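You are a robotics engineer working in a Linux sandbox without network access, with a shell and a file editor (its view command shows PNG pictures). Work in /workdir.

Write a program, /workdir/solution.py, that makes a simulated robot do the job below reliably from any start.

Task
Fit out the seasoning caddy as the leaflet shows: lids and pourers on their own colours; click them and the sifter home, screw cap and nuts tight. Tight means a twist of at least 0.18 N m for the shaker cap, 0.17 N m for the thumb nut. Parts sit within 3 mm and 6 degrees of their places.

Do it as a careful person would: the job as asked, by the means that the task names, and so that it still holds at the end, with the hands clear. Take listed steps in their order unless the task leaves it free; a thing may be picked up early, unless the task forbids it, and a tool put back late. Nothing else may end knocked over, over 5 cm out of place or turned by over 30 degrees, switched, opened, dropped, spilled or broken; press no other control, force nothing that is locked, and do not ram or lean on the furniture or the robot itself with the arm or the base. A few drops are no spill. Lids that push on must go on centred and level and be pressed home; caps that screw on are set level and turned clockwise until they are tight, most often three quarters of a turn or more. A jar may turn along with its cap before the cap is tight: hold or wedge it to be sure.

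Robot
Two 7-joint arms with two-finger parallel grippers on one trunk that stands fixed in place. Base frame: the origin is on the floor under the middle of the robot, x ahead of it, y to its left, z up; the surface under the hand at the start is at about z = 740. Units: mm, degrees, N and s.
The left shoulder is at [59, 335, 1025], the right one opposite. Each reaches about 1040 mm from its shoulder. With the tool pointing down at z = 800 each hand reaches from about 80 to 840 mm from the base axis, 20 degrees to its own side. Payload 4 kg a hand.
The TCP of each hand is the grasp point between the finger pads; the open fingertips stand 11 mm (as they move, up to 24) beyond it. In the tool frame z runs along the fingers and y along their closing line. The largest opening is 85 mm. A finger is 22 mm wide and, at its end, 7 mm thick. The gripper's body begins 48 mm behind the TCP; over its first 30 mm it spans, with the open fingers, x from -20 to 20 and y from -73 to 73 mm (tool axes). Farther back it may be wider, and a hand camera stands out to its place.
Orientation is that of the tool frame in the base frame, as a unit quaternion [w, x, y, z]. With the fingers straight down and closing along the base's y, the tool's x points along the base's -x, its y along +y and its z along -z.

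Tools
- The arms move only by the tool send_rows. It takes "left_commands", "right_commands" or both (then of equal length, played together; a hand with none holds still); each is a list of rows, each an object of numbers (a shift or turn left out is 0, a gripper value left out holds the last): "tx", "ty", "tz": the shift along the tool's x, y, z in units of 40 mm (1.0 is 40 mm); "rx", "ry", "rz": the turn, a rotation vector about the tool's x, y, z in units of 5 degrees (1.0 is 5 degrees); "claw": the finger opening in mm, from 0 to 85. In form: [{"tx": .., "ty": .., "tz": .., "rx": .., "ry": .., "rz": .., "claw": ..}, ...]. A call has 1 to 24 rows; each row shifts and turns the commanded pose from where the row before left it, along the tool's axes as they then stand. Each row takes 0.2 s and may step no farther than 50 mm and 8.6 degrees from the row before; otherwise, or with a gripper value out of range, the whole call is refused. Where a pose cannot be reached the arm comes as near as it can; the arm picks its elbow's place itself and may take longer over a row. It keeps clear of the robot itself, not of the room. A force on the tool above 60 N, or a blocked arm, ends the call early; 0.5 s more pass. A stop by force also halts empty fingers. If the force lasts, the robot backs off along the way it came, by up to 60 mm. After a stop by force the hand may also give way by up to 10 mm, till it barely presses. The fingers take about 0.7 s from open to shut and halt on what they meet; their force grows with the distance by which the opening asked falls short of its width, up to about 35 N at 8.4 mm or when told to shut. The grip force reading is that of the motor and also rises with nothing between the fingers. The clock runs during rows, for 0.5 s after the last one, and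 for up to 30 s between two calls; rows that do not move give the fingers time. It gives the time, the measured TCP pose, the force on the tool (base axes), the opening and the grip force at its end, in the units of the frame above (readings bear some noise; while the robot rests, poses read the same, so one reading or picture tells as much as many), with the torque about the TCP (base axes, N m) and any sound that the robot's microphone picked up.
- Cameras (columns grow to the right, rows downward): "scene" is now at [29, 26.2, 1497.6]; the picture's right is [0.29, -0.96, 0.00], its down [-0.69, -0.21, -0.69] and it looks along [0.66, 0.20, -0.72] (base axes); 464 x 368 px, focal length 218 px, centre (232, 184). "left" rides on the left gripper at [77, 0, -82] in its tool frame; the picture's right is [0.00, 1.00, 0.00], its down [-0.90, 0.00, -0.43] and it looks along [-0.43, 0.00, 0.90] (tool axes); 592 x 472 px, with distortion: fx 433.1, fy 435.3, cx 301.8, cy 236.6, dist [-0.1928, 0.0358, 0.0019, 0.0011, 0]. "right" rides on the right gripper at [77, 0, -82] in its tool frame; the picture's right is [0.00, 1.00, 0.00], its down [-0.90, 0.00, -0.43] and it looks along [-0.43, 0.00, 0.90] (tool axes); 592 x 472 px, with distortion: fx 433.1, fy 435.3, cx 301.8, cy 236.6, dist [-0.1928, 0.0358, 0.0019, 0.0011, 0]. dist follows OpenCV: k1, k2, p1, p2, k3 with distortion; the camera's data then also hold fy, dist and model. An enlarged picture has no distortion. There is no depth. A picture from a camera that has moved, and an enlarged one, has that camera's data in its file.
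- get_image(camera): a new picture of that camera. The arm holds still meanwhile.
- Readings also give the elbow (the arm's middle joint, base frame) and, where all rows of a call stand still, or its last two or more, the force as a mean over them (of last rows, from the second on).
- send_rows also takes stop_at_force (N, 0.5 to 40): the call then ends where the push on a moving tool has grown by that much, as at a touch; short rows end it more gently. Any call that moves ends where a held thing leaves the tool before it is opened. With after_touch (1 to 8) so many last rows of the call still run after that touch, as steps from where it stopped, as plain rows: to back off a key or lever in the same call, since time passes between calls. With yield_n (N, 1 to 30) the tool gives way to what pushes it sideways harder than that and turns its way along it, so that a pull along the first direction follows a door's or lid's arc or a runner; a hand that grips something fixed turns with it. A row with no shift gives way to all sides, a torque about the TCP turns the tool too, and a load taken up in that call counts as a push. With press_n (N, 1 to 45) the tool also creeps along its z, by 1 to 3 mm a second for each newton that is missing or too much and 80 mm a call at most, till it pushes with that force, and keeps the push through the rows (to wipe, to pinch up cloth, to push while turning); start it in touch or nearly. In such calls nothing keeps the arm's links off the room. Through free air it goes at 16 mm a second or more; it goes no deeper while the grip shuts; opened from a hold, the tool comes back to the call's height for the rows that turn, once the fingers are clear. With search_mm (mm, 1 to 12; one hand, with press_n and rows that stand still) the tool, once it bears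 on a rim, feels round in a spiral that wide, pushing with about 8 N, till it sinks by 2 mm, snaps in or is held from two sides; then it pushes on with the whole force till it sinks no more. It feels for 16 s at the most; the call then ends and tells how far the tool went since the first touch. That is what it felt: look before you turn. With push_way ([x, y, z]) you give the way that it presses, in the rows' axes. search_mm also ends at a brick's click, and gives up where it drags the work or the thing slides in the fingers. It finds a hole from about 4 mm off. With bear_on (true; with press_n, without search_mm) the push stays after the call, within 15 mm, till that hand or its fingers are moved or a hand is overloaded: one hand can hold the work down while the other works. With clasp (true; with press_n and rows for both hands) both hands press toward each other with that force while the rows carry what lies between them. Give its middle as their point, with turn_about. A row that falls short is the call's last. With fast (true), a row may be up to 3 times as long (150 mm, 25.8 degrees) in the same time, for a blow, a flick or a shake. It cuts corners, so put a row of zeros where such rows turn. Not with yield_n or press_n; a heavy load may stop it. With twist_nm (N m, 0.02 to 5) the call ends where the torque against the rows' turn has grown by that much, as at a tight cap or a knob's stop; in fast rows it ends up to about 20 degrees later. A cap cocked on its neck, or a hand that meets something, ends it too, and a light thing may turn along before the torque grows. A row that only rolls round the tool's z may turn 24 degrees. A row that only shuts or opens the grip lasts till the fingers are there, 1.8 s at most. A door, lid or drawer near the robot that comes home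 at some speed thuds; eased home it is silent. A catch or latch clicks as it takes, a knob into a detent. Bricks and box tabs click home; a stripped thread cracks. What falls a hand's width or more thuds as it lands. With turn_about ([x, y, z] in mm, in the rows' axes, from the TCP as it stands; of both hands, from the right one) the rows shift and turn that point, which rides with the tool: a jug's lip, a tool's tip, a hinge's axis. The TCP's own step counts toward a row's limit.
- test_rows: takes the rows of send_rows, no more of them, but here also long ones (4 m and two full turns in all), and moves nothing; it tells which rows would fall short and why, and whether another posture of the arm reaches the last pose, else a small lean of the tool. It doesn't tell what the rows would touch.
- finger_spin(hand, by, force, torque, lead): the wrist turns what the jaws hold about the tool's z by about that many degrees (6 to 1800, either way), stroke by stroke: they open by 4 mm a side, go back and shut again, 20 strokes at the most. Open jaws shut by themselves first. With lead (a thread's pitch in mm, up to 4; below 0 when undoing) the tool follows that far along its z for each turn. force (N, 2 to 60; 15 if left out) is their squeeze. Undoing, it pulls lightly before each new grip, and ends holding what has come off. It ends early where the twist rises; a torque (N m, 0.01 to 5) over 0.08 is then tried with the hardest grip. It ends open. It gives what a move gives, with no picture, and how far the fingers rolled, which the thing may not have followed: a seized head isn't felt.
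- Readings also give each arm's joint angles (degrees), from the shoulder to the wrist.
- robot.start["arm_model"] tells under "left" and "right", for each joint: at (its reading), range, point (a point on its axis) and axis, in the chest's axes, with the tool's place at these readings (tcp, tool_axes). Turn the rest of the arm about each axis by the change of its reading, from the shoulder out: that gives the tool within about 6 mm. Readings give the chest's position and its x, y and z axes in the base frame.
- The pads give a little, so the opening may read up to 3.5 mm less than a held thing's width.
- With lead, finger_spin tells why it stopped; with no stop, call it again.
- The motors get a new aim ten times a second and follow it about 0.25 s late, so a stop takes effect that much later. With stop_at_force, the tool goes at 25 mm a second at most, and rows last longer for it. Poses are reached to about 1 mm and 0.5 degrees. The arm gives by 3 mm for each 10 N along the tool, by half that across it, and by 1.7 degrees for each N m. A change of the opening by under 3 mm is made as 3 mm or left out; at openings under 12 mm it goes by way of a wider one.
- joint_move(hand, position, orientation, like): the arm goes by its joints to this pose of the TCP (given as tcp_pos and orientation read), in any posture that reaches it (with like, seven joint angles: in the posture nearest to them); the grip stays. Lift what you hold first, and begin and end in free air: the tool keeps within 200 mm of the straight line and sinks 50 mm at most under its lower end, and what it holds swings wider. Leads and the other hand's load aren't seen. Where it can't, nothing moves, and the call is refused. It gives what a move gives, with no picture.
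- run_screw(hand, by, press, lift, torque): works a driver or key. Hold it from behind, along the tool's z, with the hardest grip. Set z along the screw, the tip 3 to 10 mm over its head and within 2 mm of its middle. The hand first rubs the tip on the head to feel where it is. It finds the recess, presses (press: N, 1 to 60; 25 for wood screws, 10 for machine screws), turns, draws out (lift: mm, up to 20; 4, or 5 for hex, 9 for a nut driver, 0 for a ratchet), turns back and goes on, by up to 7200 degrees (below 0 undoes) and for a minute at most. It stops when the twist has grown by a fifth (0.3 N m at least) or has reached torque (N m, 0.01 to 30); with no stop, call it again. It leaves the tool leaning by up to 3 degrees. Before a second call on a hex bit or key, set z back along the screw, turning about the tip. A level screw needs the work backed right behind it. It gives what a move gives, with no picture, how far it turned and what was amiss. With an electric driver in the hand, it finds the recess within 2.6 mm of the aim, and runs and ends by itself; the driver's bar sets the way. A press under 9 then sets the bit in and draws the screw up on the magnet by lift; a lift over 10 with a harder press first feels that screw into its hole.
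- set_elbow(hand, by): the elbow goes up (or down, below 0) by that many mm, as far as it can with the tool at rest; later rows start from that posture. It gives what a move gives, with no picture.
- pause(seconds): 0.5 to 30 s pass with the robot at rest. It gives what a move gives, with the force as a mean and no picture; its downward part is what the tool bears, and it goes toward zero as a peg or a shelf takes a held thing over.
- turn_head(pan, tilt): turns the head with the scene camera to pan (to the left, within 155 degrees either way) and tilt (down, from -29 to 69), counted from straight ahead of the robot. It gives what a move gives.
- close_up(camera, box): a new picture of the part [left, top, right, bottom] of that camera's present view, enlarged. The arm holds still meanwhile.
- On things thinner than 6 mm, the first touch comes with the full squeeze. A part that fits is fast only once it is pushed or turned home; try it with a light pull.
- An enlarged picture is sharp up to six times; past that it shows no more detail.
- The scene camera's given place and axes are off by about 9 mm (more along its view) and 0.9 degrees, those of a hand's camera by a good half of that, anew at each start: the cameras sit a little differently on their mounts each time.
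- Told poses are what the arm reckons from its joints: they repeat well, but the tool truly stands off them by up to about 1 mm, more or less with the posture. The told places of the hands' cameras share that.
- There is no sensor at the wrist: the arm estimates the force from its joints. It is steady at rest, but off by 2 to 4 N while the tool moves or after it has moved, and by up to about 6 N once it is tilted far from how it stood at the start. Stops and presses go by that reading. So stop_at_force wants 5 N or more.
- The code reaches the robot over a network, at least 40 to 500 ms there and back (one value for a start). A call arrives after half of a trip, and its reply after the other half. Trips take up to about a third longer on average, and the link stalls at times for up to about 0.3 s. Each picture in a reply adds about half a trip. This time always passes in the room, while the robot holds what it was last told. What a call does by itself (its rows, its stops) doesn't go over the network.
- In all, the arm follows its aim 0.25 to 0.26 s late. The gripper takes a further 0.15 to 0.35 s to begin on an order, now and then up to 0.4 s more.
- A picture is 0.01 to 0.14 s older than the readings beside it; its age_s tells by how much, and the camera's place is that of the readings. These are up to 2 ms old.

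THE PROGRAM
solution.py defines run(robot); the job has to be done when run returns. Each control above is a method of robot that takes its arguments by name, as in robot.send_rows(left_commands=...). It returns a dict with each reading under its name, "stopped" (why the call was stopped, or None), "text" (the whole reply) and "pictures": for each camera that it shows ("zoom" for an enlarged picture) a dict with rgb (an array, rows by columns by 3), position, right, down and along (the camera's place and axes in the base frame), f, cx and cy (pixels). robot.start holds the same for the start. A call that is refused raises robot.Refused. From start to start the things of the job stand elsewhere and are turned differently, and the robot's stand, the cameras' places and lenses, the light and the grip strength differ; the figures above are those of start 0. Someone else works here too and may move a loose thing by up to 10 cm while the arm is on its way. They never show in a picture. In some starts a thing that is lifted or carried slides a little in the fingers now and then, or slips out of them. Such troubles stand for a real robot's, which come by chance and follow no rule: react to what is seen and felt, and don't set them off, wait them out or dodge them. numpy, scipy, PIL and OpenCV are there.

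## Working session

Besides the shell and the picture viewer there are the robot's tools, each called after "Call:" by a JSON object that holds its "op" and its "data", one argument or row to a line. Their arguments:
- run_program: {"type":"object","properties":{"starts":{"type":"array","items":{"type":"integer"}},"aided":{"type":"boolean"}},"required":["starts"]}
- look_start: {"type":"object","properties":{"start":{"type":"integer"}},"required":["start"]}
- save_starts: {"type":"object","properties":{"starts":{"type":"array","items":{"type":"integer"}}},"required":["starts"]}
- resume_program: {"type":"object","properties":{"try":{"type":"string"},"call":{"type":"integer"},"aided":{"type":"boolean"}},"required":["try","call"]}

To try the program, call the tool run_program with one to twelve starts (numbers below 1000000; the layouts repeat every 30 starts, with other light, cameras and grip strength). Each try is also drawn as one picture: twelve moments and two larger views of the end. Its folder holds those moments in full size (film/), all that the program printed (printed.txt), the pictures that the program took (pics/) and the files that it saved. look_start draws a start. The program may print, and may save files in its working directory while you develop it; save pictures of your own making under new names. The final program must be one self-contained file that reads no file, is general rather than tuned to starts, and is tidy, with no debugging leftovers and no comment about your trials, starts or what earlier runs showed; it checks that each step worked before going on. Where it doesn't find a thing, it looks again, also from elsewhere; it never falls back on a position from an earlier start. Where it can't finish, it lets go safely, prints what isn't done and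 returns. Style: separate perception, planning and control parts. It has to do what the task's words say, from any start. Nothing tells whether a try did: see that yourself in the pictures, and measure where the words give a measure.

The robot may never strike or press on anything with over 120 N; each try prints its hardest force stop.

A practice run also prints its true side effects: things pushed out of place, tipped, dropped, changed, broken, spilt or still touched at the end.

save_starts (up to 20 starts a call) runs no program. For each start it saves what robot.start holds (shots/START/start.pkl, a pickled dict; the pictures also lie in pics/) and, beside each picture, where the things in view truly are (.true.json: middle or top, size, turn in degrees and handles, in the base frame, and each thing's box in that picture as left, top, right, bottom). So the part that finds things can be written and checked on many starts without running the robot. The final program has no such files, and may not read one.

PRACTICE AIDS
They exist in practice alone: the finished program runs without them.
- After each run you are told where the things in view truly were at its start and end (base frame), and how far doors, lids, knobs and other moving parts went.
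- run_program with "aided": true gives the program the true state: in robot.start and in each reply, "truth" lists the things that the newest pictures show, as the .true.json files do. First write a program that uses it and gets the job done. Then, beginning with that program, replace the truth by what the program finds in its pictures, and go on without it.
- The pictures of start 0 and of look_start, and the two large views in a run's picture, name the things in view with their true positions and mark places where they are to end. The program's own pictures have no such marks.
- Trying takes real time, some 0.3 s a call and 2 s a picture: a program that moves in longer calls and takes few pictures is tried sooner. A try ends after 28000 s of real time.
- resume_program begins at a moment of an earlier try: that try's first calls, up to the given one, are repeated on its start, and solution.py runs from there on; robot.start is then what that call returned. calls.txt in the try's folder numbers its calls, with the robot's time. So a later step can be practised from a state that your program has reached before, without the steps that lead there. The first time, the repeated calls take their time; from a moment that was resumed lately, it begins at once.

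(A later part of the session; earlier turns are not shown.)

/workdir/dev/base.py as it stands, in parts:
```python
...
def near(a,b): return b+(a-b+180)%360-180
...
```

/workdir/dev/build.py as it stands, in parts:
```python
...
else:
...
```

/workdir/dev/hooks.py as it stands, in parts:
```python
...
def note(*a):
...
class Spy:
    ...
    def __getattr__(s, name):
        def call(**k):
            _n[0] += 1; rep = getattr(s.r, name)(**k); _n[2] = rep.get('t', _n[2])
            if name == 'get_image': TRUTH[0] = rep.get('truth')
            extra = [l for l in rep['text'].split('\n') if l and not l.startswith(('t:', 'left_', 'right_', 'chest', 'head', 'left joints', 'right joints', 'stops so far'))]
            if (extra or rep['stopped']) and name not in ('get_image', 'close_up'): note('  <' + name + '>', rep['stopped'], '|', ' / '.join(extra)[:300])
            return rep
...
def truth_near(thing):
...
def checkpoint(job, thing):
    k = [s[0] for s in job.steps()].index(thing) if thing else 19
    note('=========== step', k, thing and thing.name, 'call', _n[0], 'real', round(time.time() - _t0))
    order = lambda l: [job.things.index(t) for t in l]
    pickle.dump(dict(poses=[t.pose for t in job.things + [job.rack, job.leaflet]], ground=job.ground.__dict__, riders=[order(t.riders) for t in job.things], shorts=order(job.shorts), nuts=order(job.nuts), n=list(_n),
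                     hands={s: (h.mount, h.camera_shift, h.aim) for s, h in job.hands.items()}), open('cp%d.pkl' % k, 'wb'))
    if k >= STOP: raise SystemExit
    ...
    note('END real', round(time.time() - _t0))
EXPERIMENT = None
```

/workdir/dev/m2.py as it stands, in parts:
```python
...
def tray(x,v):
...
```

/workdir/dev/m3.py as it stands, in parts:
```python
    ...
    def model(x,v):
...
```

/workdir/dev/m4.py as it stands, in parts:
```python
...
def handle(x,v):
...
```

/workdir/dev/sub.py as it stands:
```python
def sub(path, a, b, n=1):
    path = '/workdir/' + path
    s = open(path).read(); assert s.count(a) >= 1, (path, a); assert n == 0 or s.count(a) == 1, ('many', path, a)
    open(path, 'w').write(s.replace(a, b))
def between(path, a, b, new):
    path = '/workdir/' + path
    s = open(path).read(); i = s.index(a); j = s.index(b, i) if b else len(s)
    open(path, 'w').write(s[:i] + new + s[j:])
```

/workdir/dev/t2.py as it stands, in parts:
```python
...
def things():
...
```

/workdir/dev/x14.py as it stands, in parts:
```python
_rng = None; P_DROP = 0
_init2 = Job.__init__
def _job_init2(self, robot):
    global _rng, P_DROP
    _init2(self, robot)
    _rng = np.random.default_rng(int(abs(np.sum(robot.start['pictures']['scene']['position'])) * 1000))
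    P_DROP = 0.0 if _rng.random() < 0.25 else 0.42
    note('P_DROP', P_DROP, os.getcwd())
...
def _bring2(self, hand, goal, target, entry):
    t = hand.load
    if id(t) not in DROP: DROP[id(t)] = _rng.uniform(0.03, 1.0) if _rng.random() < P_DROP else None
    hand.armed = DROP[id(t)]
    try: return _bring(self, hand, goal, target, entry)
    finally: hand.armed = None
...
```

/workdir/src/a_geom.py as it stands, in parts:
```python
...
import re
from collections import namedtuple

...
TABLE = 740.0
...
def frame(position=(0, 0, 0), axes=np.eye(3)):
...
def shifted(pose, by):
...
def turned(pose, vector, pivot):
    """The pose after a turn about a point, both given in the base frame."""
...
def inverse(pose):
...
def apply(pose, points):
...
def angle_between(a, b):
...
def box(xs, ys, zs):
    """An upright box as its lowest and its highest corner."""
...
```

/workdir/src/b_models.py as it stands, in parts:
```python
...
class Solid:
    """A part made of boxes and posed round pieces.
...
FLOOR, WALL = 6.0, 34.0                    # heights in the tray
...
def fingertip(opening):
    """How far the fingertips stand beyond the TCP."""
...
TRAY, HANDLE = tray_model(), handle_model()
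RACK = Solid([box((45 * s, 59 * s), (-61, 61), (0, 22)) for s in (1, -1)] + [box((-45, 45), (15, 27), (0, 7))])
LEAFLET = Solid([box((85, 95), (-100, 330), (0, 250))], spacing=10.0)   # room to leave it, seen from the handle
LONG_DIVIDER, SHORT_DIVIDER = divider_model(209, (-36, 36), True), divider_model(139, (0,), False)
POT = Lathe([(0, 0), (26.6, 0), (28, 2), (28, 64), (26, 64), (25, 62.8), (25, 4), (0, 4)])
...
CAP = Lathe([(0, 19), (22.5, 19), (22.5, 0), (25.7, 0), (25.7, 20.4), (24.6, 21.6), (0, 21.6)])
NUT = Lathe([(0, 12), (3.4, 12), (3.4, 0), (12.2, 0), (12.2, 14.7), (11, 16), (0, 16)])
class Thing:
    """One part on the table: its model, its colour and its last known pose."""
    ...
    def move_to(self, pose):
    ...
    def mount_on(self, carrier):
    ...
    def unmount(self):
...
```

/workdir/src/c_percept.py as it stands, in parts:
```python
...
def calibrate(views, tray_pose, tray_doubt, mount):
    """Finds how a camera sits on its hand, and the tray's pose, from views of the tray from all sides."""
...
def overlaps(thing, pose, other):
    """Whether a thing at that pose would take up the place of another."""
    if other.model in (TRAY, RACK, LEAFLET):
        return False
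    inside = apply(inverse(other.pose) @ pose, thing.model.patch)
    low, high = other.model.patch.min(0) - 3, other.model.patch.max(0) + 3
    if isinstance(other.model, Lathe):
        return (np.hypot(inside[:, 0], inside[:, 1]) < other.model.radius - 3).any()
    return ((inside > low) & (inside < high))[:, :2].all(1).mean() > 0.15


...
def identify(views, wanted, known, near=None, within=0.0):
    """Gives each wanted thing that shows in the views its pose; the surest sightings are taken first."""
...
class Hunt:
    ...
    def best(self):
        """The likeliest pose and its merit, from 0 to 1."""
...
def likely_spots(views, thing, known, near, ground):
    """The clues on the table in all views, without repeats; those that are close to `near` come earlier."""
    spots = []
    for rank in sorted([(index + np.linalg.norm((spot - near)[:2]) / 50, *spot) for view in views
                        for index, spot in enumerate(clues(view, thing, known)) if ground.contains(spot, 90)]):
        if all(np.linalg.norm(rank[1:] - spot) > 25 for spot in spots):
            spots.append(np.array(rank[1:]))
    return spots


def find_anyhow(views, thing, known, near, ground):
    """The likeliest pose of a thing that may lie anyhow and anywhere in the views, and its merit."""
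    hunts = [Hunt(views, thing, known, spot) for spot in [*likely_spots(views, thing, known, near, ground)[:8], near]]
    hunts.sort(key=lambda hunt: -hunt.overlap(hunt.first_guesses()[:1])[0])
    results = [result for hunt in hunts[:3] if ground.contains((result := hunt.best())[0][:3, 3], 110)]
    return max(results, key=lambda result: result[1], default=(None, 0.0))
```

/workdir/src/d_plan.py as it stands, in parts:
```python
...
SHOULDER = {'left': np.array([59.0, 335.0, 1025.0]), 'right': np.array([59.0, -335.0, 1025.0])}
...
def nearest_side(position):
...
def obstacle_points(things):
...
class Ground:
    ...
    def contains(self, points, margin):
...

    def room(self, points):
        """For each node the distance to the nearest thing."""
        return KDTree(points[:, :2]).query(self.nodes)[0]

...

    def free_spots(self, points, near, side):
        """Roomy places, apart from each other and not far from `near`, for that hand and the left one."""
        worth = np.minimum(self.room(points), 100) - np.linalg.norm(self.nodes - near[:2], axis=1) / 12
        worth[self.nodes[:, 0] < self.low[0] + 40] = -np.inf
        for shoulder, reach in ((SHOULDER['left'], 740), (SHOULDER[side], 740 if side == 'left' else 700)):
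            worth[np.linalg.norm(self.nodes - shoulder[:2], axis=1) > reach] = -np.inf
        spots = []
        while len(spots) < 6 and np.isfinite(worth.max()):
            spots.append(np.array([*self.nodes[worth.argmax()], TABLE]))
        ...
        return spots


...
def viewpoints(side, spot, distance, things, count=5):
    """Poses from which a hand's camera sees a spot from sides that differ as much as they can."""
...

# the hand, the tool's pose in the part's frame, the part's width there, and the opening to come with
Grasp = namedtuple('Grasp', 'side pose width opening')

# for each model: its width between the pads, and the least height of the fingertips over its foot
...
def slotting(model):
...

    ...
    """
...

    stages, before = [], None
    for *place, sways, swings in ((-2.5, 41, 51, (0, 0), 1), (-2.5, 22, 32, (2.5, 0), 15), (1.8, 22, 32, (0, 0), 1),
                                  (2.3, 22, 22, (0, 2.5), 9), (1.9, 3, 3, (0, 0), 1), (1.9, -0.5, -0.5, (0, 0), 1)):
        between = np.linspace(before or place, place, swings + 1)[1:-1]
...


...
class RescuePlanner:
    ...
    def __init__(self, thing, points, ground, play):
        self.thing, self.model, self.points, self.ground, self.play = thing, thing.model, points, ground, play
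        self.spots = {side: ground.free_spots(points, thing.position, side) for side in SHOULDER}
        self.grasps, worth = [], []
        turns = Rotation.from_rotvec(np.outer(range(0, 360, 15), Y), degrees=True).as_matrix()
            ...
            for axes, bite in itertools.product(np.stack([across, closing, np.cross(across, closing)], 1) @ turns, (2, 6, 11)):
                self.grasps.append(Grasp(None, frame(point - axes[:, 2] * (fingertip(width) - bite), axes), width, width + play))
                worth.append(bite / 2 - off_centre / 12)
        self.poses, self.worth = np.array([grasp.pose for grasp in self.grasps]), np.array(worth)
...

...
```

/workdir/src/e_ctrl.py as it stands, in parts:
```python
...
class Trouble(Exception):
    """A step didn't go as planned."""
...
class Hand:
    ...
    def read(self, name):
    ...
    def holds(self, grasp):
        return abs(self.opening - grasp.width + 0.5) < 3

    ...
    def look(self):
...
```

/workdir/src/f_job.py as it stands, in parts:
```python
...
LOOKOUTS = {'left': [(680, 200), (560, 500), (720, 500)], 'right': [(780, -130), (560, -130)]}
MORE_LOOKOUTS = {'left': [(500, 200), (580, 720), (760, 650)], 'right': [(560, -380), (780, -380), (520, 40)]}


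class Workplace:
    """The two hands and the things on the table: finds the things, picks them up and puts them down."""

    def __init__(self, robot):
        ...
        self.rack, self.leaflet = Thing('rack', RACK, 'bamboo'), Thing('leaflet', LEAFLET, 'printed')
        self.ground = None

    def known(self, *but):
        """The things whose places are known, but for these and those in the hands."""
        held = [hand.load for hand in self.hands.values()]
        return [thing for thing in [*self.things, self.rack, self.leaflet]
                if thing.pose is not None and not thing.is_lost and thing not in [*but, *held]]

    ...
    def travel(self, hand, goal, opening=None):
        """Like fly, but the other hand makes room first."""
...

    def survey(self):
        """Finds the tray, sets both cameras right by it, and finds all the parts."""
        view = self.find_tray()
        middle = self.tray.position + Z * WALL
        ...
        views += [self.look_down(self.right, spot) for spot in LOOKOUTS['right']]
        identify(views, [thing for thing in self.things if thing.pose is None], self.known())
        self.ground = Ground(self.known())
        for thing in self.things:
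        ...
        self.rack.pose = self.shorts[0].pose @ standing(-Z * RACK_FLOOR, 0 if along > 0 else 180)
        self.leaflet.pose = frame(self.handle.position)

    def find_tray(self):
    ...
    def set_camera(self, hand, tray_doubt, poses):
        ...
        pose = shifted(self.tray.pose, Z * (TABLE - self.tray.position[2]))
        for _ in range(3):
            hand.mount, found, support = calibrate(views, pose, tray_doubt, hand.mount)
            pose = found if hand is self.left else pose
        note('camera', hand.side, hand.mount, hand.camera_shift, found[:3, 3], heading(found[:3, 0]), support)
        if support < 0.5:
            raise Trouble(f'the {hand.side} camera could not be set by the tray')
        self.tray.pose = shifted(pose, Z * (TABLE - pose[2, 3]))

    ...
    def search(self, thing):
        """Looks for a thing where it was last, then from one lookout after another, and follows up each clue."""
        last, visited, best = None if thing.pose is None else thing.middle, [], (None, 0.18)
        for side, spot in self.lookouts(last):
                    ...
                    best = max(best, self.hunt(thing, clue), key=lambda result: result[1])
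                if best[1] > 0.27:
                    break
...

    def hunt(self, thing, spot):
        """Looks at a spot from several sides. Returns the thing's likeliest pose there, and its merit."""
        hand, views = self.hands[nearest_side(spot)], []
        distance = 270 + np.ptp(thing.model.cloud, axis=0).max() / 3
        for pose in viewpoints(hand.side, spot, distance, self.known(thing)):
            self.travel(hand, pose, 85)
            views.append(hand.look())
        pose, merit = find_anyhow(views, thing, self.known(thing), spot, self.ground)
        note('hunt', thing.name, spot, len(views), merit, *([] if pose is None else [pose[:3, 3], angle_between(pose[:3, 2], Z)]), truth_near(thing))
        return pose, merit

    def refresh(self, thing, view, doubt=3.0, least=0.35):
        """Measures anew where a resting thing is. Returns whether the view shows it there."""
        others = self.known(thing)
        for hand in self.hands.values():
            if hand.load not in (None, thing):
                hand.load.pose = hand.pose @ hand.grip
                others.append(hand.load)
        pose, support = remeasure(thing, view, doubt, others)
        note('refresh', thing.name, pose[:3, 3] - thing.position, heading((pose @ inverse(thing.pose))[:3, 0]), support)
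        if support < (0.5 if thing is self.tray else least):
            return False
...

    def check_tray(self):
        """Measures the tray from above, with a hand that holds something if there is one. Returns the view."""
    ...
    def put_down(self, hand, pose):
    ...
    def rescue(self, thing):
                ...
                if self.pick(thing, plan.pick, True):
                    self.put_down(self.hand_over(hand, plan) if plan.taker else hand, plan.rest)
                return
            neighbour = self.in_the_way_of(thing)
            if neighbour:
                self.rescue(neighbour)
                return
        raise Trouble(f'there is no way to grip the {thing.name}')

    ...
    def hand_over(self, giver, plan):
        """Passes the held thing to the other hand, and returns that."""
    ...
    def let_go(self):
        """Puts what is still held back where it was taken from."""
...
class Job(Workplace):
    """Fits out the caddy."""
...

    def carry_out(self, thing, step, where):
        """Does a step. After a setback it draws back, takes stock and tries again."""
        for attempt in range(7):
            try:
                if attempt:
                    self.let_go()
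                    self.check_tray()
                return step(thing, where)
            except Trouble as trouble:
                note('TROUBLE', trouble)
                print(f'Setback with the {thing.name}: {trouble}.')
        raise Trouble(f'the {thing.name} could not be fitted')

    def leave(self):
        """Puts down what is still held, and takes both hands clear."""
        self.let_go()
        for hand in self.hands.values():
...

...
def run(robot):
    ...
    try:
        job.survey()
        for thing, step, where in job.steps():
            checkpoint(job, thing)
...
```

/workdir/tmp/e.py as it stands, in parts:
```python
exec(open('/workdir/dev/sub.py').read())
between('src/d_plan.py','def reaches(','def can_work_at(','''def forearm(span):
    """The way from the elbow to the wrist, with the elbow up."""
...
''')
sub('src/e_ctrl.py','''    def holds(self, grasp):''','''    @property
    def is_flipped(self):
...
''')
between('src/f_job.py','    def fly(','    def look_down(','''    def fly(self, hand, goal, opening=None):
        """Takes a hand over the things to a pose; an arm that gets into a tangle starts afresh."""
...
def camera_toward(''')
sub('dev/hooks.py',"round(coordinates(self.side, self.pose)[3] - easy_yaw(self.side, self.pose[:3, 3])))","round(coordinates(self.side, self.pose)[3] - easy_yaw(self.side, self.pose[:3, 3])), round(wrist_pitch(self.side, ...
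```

```bash
cd /workdir && python3 - <<'E'
exec(open('dev/sub.py').read())
B,C,D,E,F='src/b_models.py','src/c_percept.py','src/d_plan.py','src/e_ctrl.py','src/f_job.py'
sub(B,"LEAFLET = Solid([box((85, 95), (-100, 330), (0, 250))], spacing=10.0)   # room to leave it, seen from the handle\n",
"""PLATE = Solid([box((-33, 33), (-79, -70), (0, WALL))])
LEAFLET = Solid([box((135, 145), (-100, 330), (0, 250))], spacing=10.0)     # it stands behind the handle
LEAFLET.cloud = np.vstack([LEAFLET.cloud, LEAFLET.cloud - 50 * X])          # and the hands leave it room
""")
sub(C,"if other.model in (TRAY, RACK, LEAFLET):","if other.model in (TRAY, PLATE, RACK, LEAFLET):")
sub(C,"if ground.contains(spot, 90)]):","if ground.may_bear(spot)]):")
sub(C,"""    results = [result for hunt in hunts[:3] if ground.contains((result := hunt.best())[0][:3, 3], 110)]
    return max(results, key=lambda result: result[1], default=(None, 0.0))""",
"""    results = [(pose, merit) for pose, merit in (hunt.best() for hunt in hunts[:3]) if ground.may_bear(pose[:3, 3])]
    return max(results, key=lambda result: result[1], default=(None, 0.0))""")
sub(D,"""    def room(self, points):
        \"\"\"For each node""","""    def may_bear(self, spot):
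        \"\"\"Whether a thing may have rolled to a spot without leaving the table.\"\"\"
        return bool(((spot[:2] > self.low - 100) & (spot[:2] < self.high + (190, 100))).all())

    def room(self, points):
        \"\"\"For each node""")
between(D,"    def free_spots(self, points, near, side):","        spots = []\n",'''    def free_spots(self, points, near, reach):
        """Roomy places, apart from each other and not far from `near`. reach: how far from which shoulder at most."""
        worth = np.minimum(self.room(points), 100) - np.linalg.norm(self.nodes - near[:2], axis=1) / 12
        worth[self.nodes[:, 0] < self.low[0] + 40] = -np.inf
        for side, most in reach.items():
            worth[np.linalg.norm(self.nodes - SHOULDER[side][:2], axis=1) > most] = -np.inf
''')
sub(D,"""        self.spots = {side: ground.free_spots(points, thing.position, side) for side in SHOULDER}
""","""        taken = np.vstack([points, obstacle_points([thing] if thing.is_upright else [])])
        reach = {'left': 740 if isinstance(self.model, Lathe) and self.model is not NUT else 660}
        self.spots = {side: ground.free_spots(taken, thing.position, {side: 700, **reach}) for side in SHOULDER}
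        give = 16.5 if self.model is HANDLE else GIVE          # its legs feel thinner than they look
""")
sub(D,"""                self.grasps.append(Grasp(None, frame(point - axes[:, 2] * (fingertip(width) - bite), axes), width, width + play))
""","""                pose = frame(point - axes[:, 2] * (fingertip(width) - bite), axes)
                self.grasps.append(Grasp(None, pose, width, width + play, give))
""")
sub(D,"""# the hand, the tool's pose in the part's frame, the part's width there, and the opening to come with
Grasp = namedtuple('Grasp', 'side pose width opening')
""","""# the hand, the tool's pose in the part's frame, the part's width there, the opening to come with,
# and how much less than the width the opening may read once the fingers are shut
GIVE = 3.5
Grasp = namedtuple('Grasp', 'side pose width opening give', defaults=(GIVE,))
""")
sub(E,"return abs(self.opening - grasp.width + 0.5) < 3","return grasp.width - grasp.give < self.opening < grasp.width + 2.5")
sub(F,"""        self.ground = None
""","""        self.plate, self.ground = Thing('name plate', PLATE, 'brass'), None
""")
sub(F,"[*self.things, self.rack, self.leaflet]","[*self.things, self.plate, self.rack, self.leaflet]")
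sub(F,"""        self.leaflet.pose = frame(self.handle.position)
""","""        self.leaflet.pose = frame(self.handle.position)
""")
sub(F,"""        identify(views, [thing for thing in self.things if thing.pose is None], self.known())
""","""        self.plate.pose = self.tray.pose
        self.plate.mount_on(self.tray)
        identify(views, [thing for thing in self.things if thing.pose is None], self.known())
""")
between(F,"    def hunt(self, thing, spot):","    def refresh(",'''    def hunt(self, thing, spot):
        """Looks at a spot from several sides, and again if the thing shows elsewhere.

        Returns the thing's likeliest pose, and its merit.
        """
        distance = 270 + np.ptp(thing.model.cloud, axis=0).max() / 3
        for _ in range(2):
            hand, views = self.hands[nearest_side(spot)], []
            for pose in viewpoints(hand.side, spot, distance, self.known(thing)):
                self.travel(hand, pose, 85)
                views.append(hand.look())
            pose, merit = find_anyhow(views, thing, self.known(thing), spot, self.ground)
            note('hunt', thing.name, spot, len(views), merit, *([] if pose is None else [pose[:3, 3], angle_between(pose[:3, 2], Z)]), truth_near(thing))
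            if merit < FAINT:
                break
            aimed_at, spot = spot, apply(pose, thing.model.patch.mean(0))
            if np.linalg.norm((spot - aimed_at)[:2]) < 70:
                break
        return pose, merit

''')
sub(F,"[], (None, 0.18)","[], (None, FAINT)")
sub(F,"best[1] > 0.27","best[1] > SURE",0)
sub(F,"""

class Workplace:""","""FAINT, SURE = 0.18, 0.27                   # merits of a pose that a hunt has found


class Workplace:""")
sub(F,"(520, 40)]}FAINT","(520, 40)]}\nFAINT")
sub(F,"""                    self.put_down(self.hand_over(hand, plan) if plan.taker else hand, plan.rest)
                return
""","""                    self.put_down(self.hand_over(hand, plan) if plan.taker else hand, plan.rest)
                    pose, merit = self.hunt(thing, thing.middle)
                    thing.is_lost = merit < SURE
                    if not thing.is_lost:
                        thing.pose, thing.base = pose, pose[2, 3]
                return
""")
between(F,"    def carry_out(self, thing, step, where):","    def leave(",'''    def carry_out(self, thing, step, where):
        """Does a step. After a setback it draws back, takes stock and tries again, unless the same one keeps coming."""
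        setbacks = Counter()
        while setbacks.total() < 8 and max(setbacks.values(), default=0) < 4:
            try:
                if setbacks:
                    self.let_go()
                    self.check_tray()
                return step(thing, where)
            except Trouble as trouble:
                note('TROUBLE', trouble)
                print(f'Setback with the {thing.name}: {trouble}.')
                setbacks[str(trouble)] += 1
        raise Trouble(f'the {thing.name} could not be fitted')

''')
sub('src/a_geom.py',"from collections import namedtuple","from collections import Counter, namedtuple")
sub('dev/hooks.py',"order = lambda l: [job.things.index(t) for t in l]","order = lambda l: [job.things.index(t) for t in l if t in job.things]")
sub('dev/hooks.py',"            _n[0] += 1; rep =","            if time.time() - _t0 > CAP: note('TIME CAP'); print('TIME CAP'); raise SystemExit\n            _n[0] += 1; rep =")
sub('dev/hooks.py',"EXPERIMENT = None\n","EXPERIMENT = None; CAP_ = 4200\n")
sub('dev/hooks.py',"_t0 > CAP:","_t0 > CAP_:")
E
sed -n 1,12p src/f_job.py; grep -n "def take" -A14 src/f_job.py
```

```text
# ====================================================================== the job: getting about, finding, carrying

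LOOKOUTS = {'left': [(680, 200), (560, 500), (720, 500)], 'right': [(780, -130), (560, -130)]}
MORE_LOOKOUTS = {'left': [(500, 200), (580, 720), (760, 650)], 'right': [(560, -380), (780, -380), (520, 40)]}
FAINT, SURE = 0.18, 0.27                   # merits of a pose that a hunt has found


class Workplace:
    """The two hands and the things on the table: finds the things, picks them up and puts them down."""

    def __init__(self, robot):
        self.link = Link(robot)
218:    def take(self, thing, goal, sides, leans):
219-        """Grips a thing in a way that suits its goal. Returns the hand and the goal, turned as planned."""
220-        for _ in range(8):
221-            was_sought = thing.is_lost
222-            if thing.is_lost:
223-                self.search(thing)
224-            plan = thing.is_upright and plan_transfer(thing, goal, self.obstacles(thing, self.leaflet), sides, leans)
225-            if not plan:
226-                self.rescue(thing)
227-            elif self.pick(thing, plan[0], was_sought):
228-                return self.hands[plan[0].side], plan[1]
229-        raise Trouble(f'the {thing.name} could not be gripped')
230-
231-    def pick(self, thing, grasp, is_sure):
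232-        """Comes to a thing, looks at it once more, grips and lifts it. Returns whether that worked."""Traceback (most recent call last):
  File "<stdin>", line 87, in <module>
  File "<string>", line 3, in sub
AssertionError: ('/workdir/src/f_job.py', '(520, 40)]}FAINT')
```

```bash
cd /workdir && python3 - <<'E'
exec(open('dev/sub.py').read())
F='src/f_job.py'
sub(F,"""                    self.put_down(self.hand_over(hand, plan) if plan.taker else hand, plan.rest)
                return
""","""                    self.put_down(self.hand_over(hand, plan) if plan.taker else hand, plan.rest)
                    pose, merit = self.hunt(thing, thing.middle)
                    thing.is_lost = merit < SURE
                    if not thing.is_lost:
                        thing.pose, thing.base = pose, pose[2, 3]
                return
""")
between(F,"    def carry_out(self, thing, step, where):","    def leave(",'''    def carry_out(self, thing, step, where):
        """Does a step. After a setback it draws back, takes stock and tries again, unless the same one keeps coming."""
        setbacks = Counter()
        while setbacks.total() < 8 and max(setbacks.values(), default=0) < 4:
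            try:
                if setbacks:
                    self.let_go()
                    self.check_tray()
                return step(thing, where)
            except Trouble as trouble:
                note('TROUBLE', trouble)
                print(f'Setback with the {thing.name}: {trouble}.')
                setbacks[str(trouble)] += 1
        raise Trouble(f'the {thing.name} could not be fitted')

''')
sub('src/a_geom.py',"from collections import namedtuple","from collections import Counter, namedtuple")
sub('dev/hooks.py',"order = lambda l: [job.things.index(t) for t in l]","order = lambda l: [job.things.index(t) for t in l if t in job.things]")
sub('dev/hooks.py',"            _n[0] += 1; rep =","            if time.time() - _t0 > CAP_: note('TIME CAP'); print('TIME CAP'); raise SystemExit\n            _n[0] += 1; rep =")
sub('dev/hooks.py',"EXPERIMENT = None\n","EXPERIMENT = None; CAP_ = 4200\n")
E
grep -n "SLOT FAILED" -B14 -A10 runs/039_start3[058]/log.txt | grep "slide to\|divider (\|SLOT" | sed 's/runs.039_//; s/.log.txt-[0-9]*-//; s/  */ /g' | cut -c1-175 | head -50
```

```text
start30[91 p25 196s] divider (0.7, [1.7, -0.4, 1.7], -0.3) (0.45, [1.8, -0.3, -4.8], -0.4) (0.27, [1.0, -0.4, -12.9], 1.3) (0.7, [1.9, -0.3, 1.8], -0.4) (0.7, [1.6, -0.5, 1.6]
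start30[92 p25 200s] slide to [-2.5 0. 46. ] [-2.19 -0.3 46.13] [-1.3 0.1 -1.3]
start30[96 p25 218s] slide to [-2.5 0. 27. ] [-2.34 -0.5 26.75] [ 0.6 -0.3 -1.1]
start30[97 p25 220s] slide to [ 1.8 0. 27. ] [ 0.72 -0.22 27.3 ] [ 2.3 0.1 -0.6]
start30[100 p25 232s] slide to [ 2.3 0. 22. ] [ 1.55 0.09 25.66] [-1.2 0.4 5. ]
start30/log.txt:83:[100 p25 232s] SLOT FAILED
start30[112 p27 254s] divider (0.68, [-1.8, -0.1, -0.3], 3.2) (0.68, [-2.1, -0.4, -0.8], 3.3) (0.29, [-1.6, -0.1, -13.8], 0.9) (0.68, [-1.7, -0.0, -0.3], 3.1) (0.68, [-2.0, -0
start30[113 p27 258s] slide to [-2.5 0. 46. ] [-2.37 -0.15 45.73] [-0.9 1.2 -1.3]
start30[117 p27 276s] slide to [-2.5 0. 27. ] [-2.74 -0.37 27.43] [ 0.8 0.6 -2. ]
start30[118 p27 277s] slide to [ 1.8 0. 27. ] [ 1.07 -0.52 26.94] [ 1. 0.9 -1. ]
start30[121 p27 290s] slide to [ 2.3 0. 22. ] [ 1.27 -0.49 25.48] [-3.5 -0.3 4.8]
start30/log.txt:95:[121 p27 290s] SLOT FAILED
start30[131 p29 309s] divider (0.68, [-1.3, -0.0, -0.2], 3.2) (0.68, [-1.5, -0.3, -0.7], 3.2) (0.29, [-1.0, -0.1, -13.7], 0.8) (0.39, [-0.1, -0.1, -1.4], -5.2) (0.68, [-1.4, -
start30[132 p29 313s] slide to [-2.5 0. 46. ] [-2.22 -0.11 45.95] [-0.1 1.1 0.3]
start30[136 p29 332s] slide to [-2.5 0. 27. ] [-2.67 -0.82 26.64] [ 1.1 0.4 -1.2]
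start30[137 p29 333s] slide to [ 1.8 0. 27. ] [ 1.34 -0.51 26.8 ] [ 2.4 0.6 -2. ]
start30[140 p29 346s] slide to [ 2.3 0. 22. ] [ 1.98 -0.66 21.9 ] [0.1 0.9 0.1]
start35[124 p30 234s] divider (0.66, [-1.1, -0.2, 0.6], -0.3) (0.46, [-1.6, 0.0, -3.9], 0.7) (0.33, [-1.5, 0.4, -10.6], 0.2) (0.66, [-1.1, -0.3, 0.6], -0.4) (0.66, [-1.3, -0.3
start35[125 p30 237s] slide to [-2.5 0. 46. ] [-3.11 -0.51 46.06] [ 0.8 -1.3 -0.9]
start35[128 p30 250s] slide to [-2.5 0. 27. ] [-2.86 -0.6 27.26] [ 0.9 0. -0.4]
start35[129 p30 251s] slide to [ 1.8 0. 27. ] [ 1.23 -0.28 27.56] [ 0.6 -0.2 -0.6]
start35[131 p30 260s] slide to [ 2.3 0. 22. ] [ 1.75 -0.82 23.05] [-0.9 -1.6 1.9]
start35[132 p30 262s] slide to [1.9 0. 3. ] [ 1.9 -0.57 13.75] [-0.1 -1. 1. ]
start35/log.txt:92:[132 p30 262s] SLOT FAILED
start35[142 p32 279s] divider (0.45, [-0.5, -0.6, -4.1], 2.0) (0.45, [-1.8, -0.1, -5.2], 2.8) (0.3, [-3.0, 0.1, -12.5], 3.4) (0.43, [1.0, -0.3, -2.4], -0.6) (0.65, [-3.1, 0.2,
start35[143 p32 282s] slide to [-2.5 0. 46. ] [-2.36 -0.21 46.43] [ 0.1 -1.6 -2.1]
start35[146 p32 297s] slide to [-2.5 0. 27. ] [-2. -0.1 27.04] [ 1.1 -1.6 -1.9]
start35[147 p32 298s] slide to [ 1.8 0. 27. ] [ 2.46 0.32 27.34] [ 1.2 0.3 -1.1]
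start35[149 p32 308s] slide to [ 2.3 0. 22. ] [ 2.46 -0.52 21.4 ] [ 1.2 -0.7 -0.9]
start38[55 p19 124s] divider (0.72, [-1.3, -0.3, -4.6], -0.2) (0.72, [-1.5, -0.1, -4.9], -0.1) (0.4, [-1.6, -0.1, -11.4], -0.2) (0.72, [-1.3, -0.3, -4.6], -0.2) (0.72, [-1.4, 
start38[56 p19 128s] slide to [-2.5 0. 46. ] [-2.13 0.36 45.83] [-0.9 -0.1 0. ]
start38[59 p19 140s] slide to [-2.5 0. 27. ] [-2.51 -0.01 27.96] [ 0.9 -0.7 3.9]
start38[60 p19 141s] slide to [ 1.8 0. 27. ] [ 1.69 0.29 26.54] [-0.2 0.5 0. ]
start38[62 p19 150s] slide to [ 2.3 0. 22. ] [ 2.15 0.46 21.92] [-0.1 -0.2 -1.3]
start38[63 p19 153s] slide to [1.9 0. 3. ] [1.78 0.77 6.71] [-1.6 1.6 6.7]
start38/log.txt:58:[63 p19 153s] SLOT FAILED
start38[73 p21 170s] divider (0.75, [-0.6, 0.1, -6.0], 0.3) (0.76, [-0.9, 0.3, -6.3], 0.4) (0.4, [-0.8, -0.1, -12.5], 0.2) (0.75, [-0.6, 0.0, -5.9], 0.3) (0.75, [-0.7, 0.1, -6
start38[74 p21 174s] slide to [-2.5 0. 46. ] [-2.58 -0.15 45.49] [ 0.5 0.7 -0.3]
start38[77 p21 185s] slide to [-2.5 0. 27. ] [-2.76 -0.41 26.99] [0.8 0.1 0.5]
start38[78 p21 187s] slide to [ 1.8 0. 27. ] [ 0.69 -0.44 27.09] [1.1 2.9 0.5]
start38[80 p21 195s] slide to [ 2.3 0. 22. ] [ 2.31 -0.52 22.02] [ 0.4 0.7 -0.3]
```

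```bash
cd /workdir && python3 - <<'E'
exec(open('dev/sub.py').read())
F='src/f_job.py'; D='src/d_plan.py'
sub(D,"(2.3, 22, 22, (0, 2.5), 9), (1.9, 3, 3, (0, 0), 1), (1.9, -0.5, -0.5, (0, 0), 1)","(3.3, 22, 22, (0, 2.5), 9), (2.9, 3, 3, (0, 0), 1), (2.9, -0.5, -0.5, (0, 0), 1)")
sub(F,'''    def survey(self):
        """Finds the tray, sets both cameras right by it, and finds all the parts."""
''','''    def take_stock(self):
        """Surveys the table; afresh, if that fails."""
        for _ in range(2):
            try:
                return self.survey()
            except Trouble as trouble:
                print(f'Setback with the survey: {trouble}.')
                self.plate.unmount()
                for thing in [*self.things, self.plate]:
                    thing.pose = None
        return self.survey()

    def survey(self):
        """Finds the tray, sets both cameras right by it, and finds all the parts."""
''')
sub(F,"""        for _ in range(3):
            hand.mount, found, support = calibrate(views, pose, tray_doubt, hand.mount)
            pose = found if hand is self.left else pose
        note('camera', hand.side, hand.mount, hand.camera_shift""","""        mount = hand.mount
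        for _ in range(3):
            mount, found, support = calibrate(views, pose, tray_doubt, mount)
            pose = found if hand is self.left else pose
        note('camera', hand.side, mount, hand.camera_shift""")
sub(F,"        self.tray.pose = shifted(pose, Z * (TABLE - pose[2, 3]))","        hand.mount, self.tray.pose = mount, shifted(pose, Z * (TABLE - pose[2, 3]))")
sub(F,"        job.survey()\n","        job.take_stock()\n")
s=open('dev/x14.py').read()
s=s.replace("P_DROP = 0.0 if _rng.random() < 0.25 else 0.42","P_DROP = 0.5; SHIFT_AT[0] = _rng.integers(1, 24)")
s=s.replace("_rng = None;","SHIFT_AT = [0]; CAP_ = 3900; _rng = None;")
s=s.replace("if _rng.random() < P_DROP else None","if _rng.random() < {HANDLE: 1, POT: 0.3, LONG_DIVIDER: 0.4, SHORT_DIVIDER: 0.4}.get(t.model, 0) else None")
s+='''
Job.run_down = lambda *a: None
Job.tighten = lambda *a: None
_take = Workplace.take
def _take2(self, thing, goal, *a):
    SHIFT_AT[0] -= 1
    if SHIFT_AT[0] == 0:
        before = self.tray.pose; a_ = _rng.uniform(0, 6.28)
        self.tray.move_to(shifted(turned(before, Z * _rng.uniform(-12, 12), before[:3, 3]), np.array([np.cos(a_), np.sin(a_), 0]) * _rng.uniform(40, 95)))
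        goal = self.tray.pose @ inverse(before) @ goal
        note('SHIFT', thing.name, before[:3, 3], self.tray.position)
    return _take(self, thing, goal, *a)
Workplace.take = _take2
'''
open('dev/x15.py','w').write(s)
E
grep -h "camera " runs/039_start3*/log.txt | awk '{print $5, $NF}' | tr '\n' ' '; python3 dev/build.py exp=dev/x15.py stop=17
```

```text
left 0.79 right 0.79 left 0.78 right 0.80 left 0.75 right 0.77 left 0.81 right 0.78 left 0.75 right 0.70 left 0.74 right 0.76 left 0.79 right 0.74 left 0.72 right 0.73 left 0.75 right 0.77 left 0.79 right 0.80 
```

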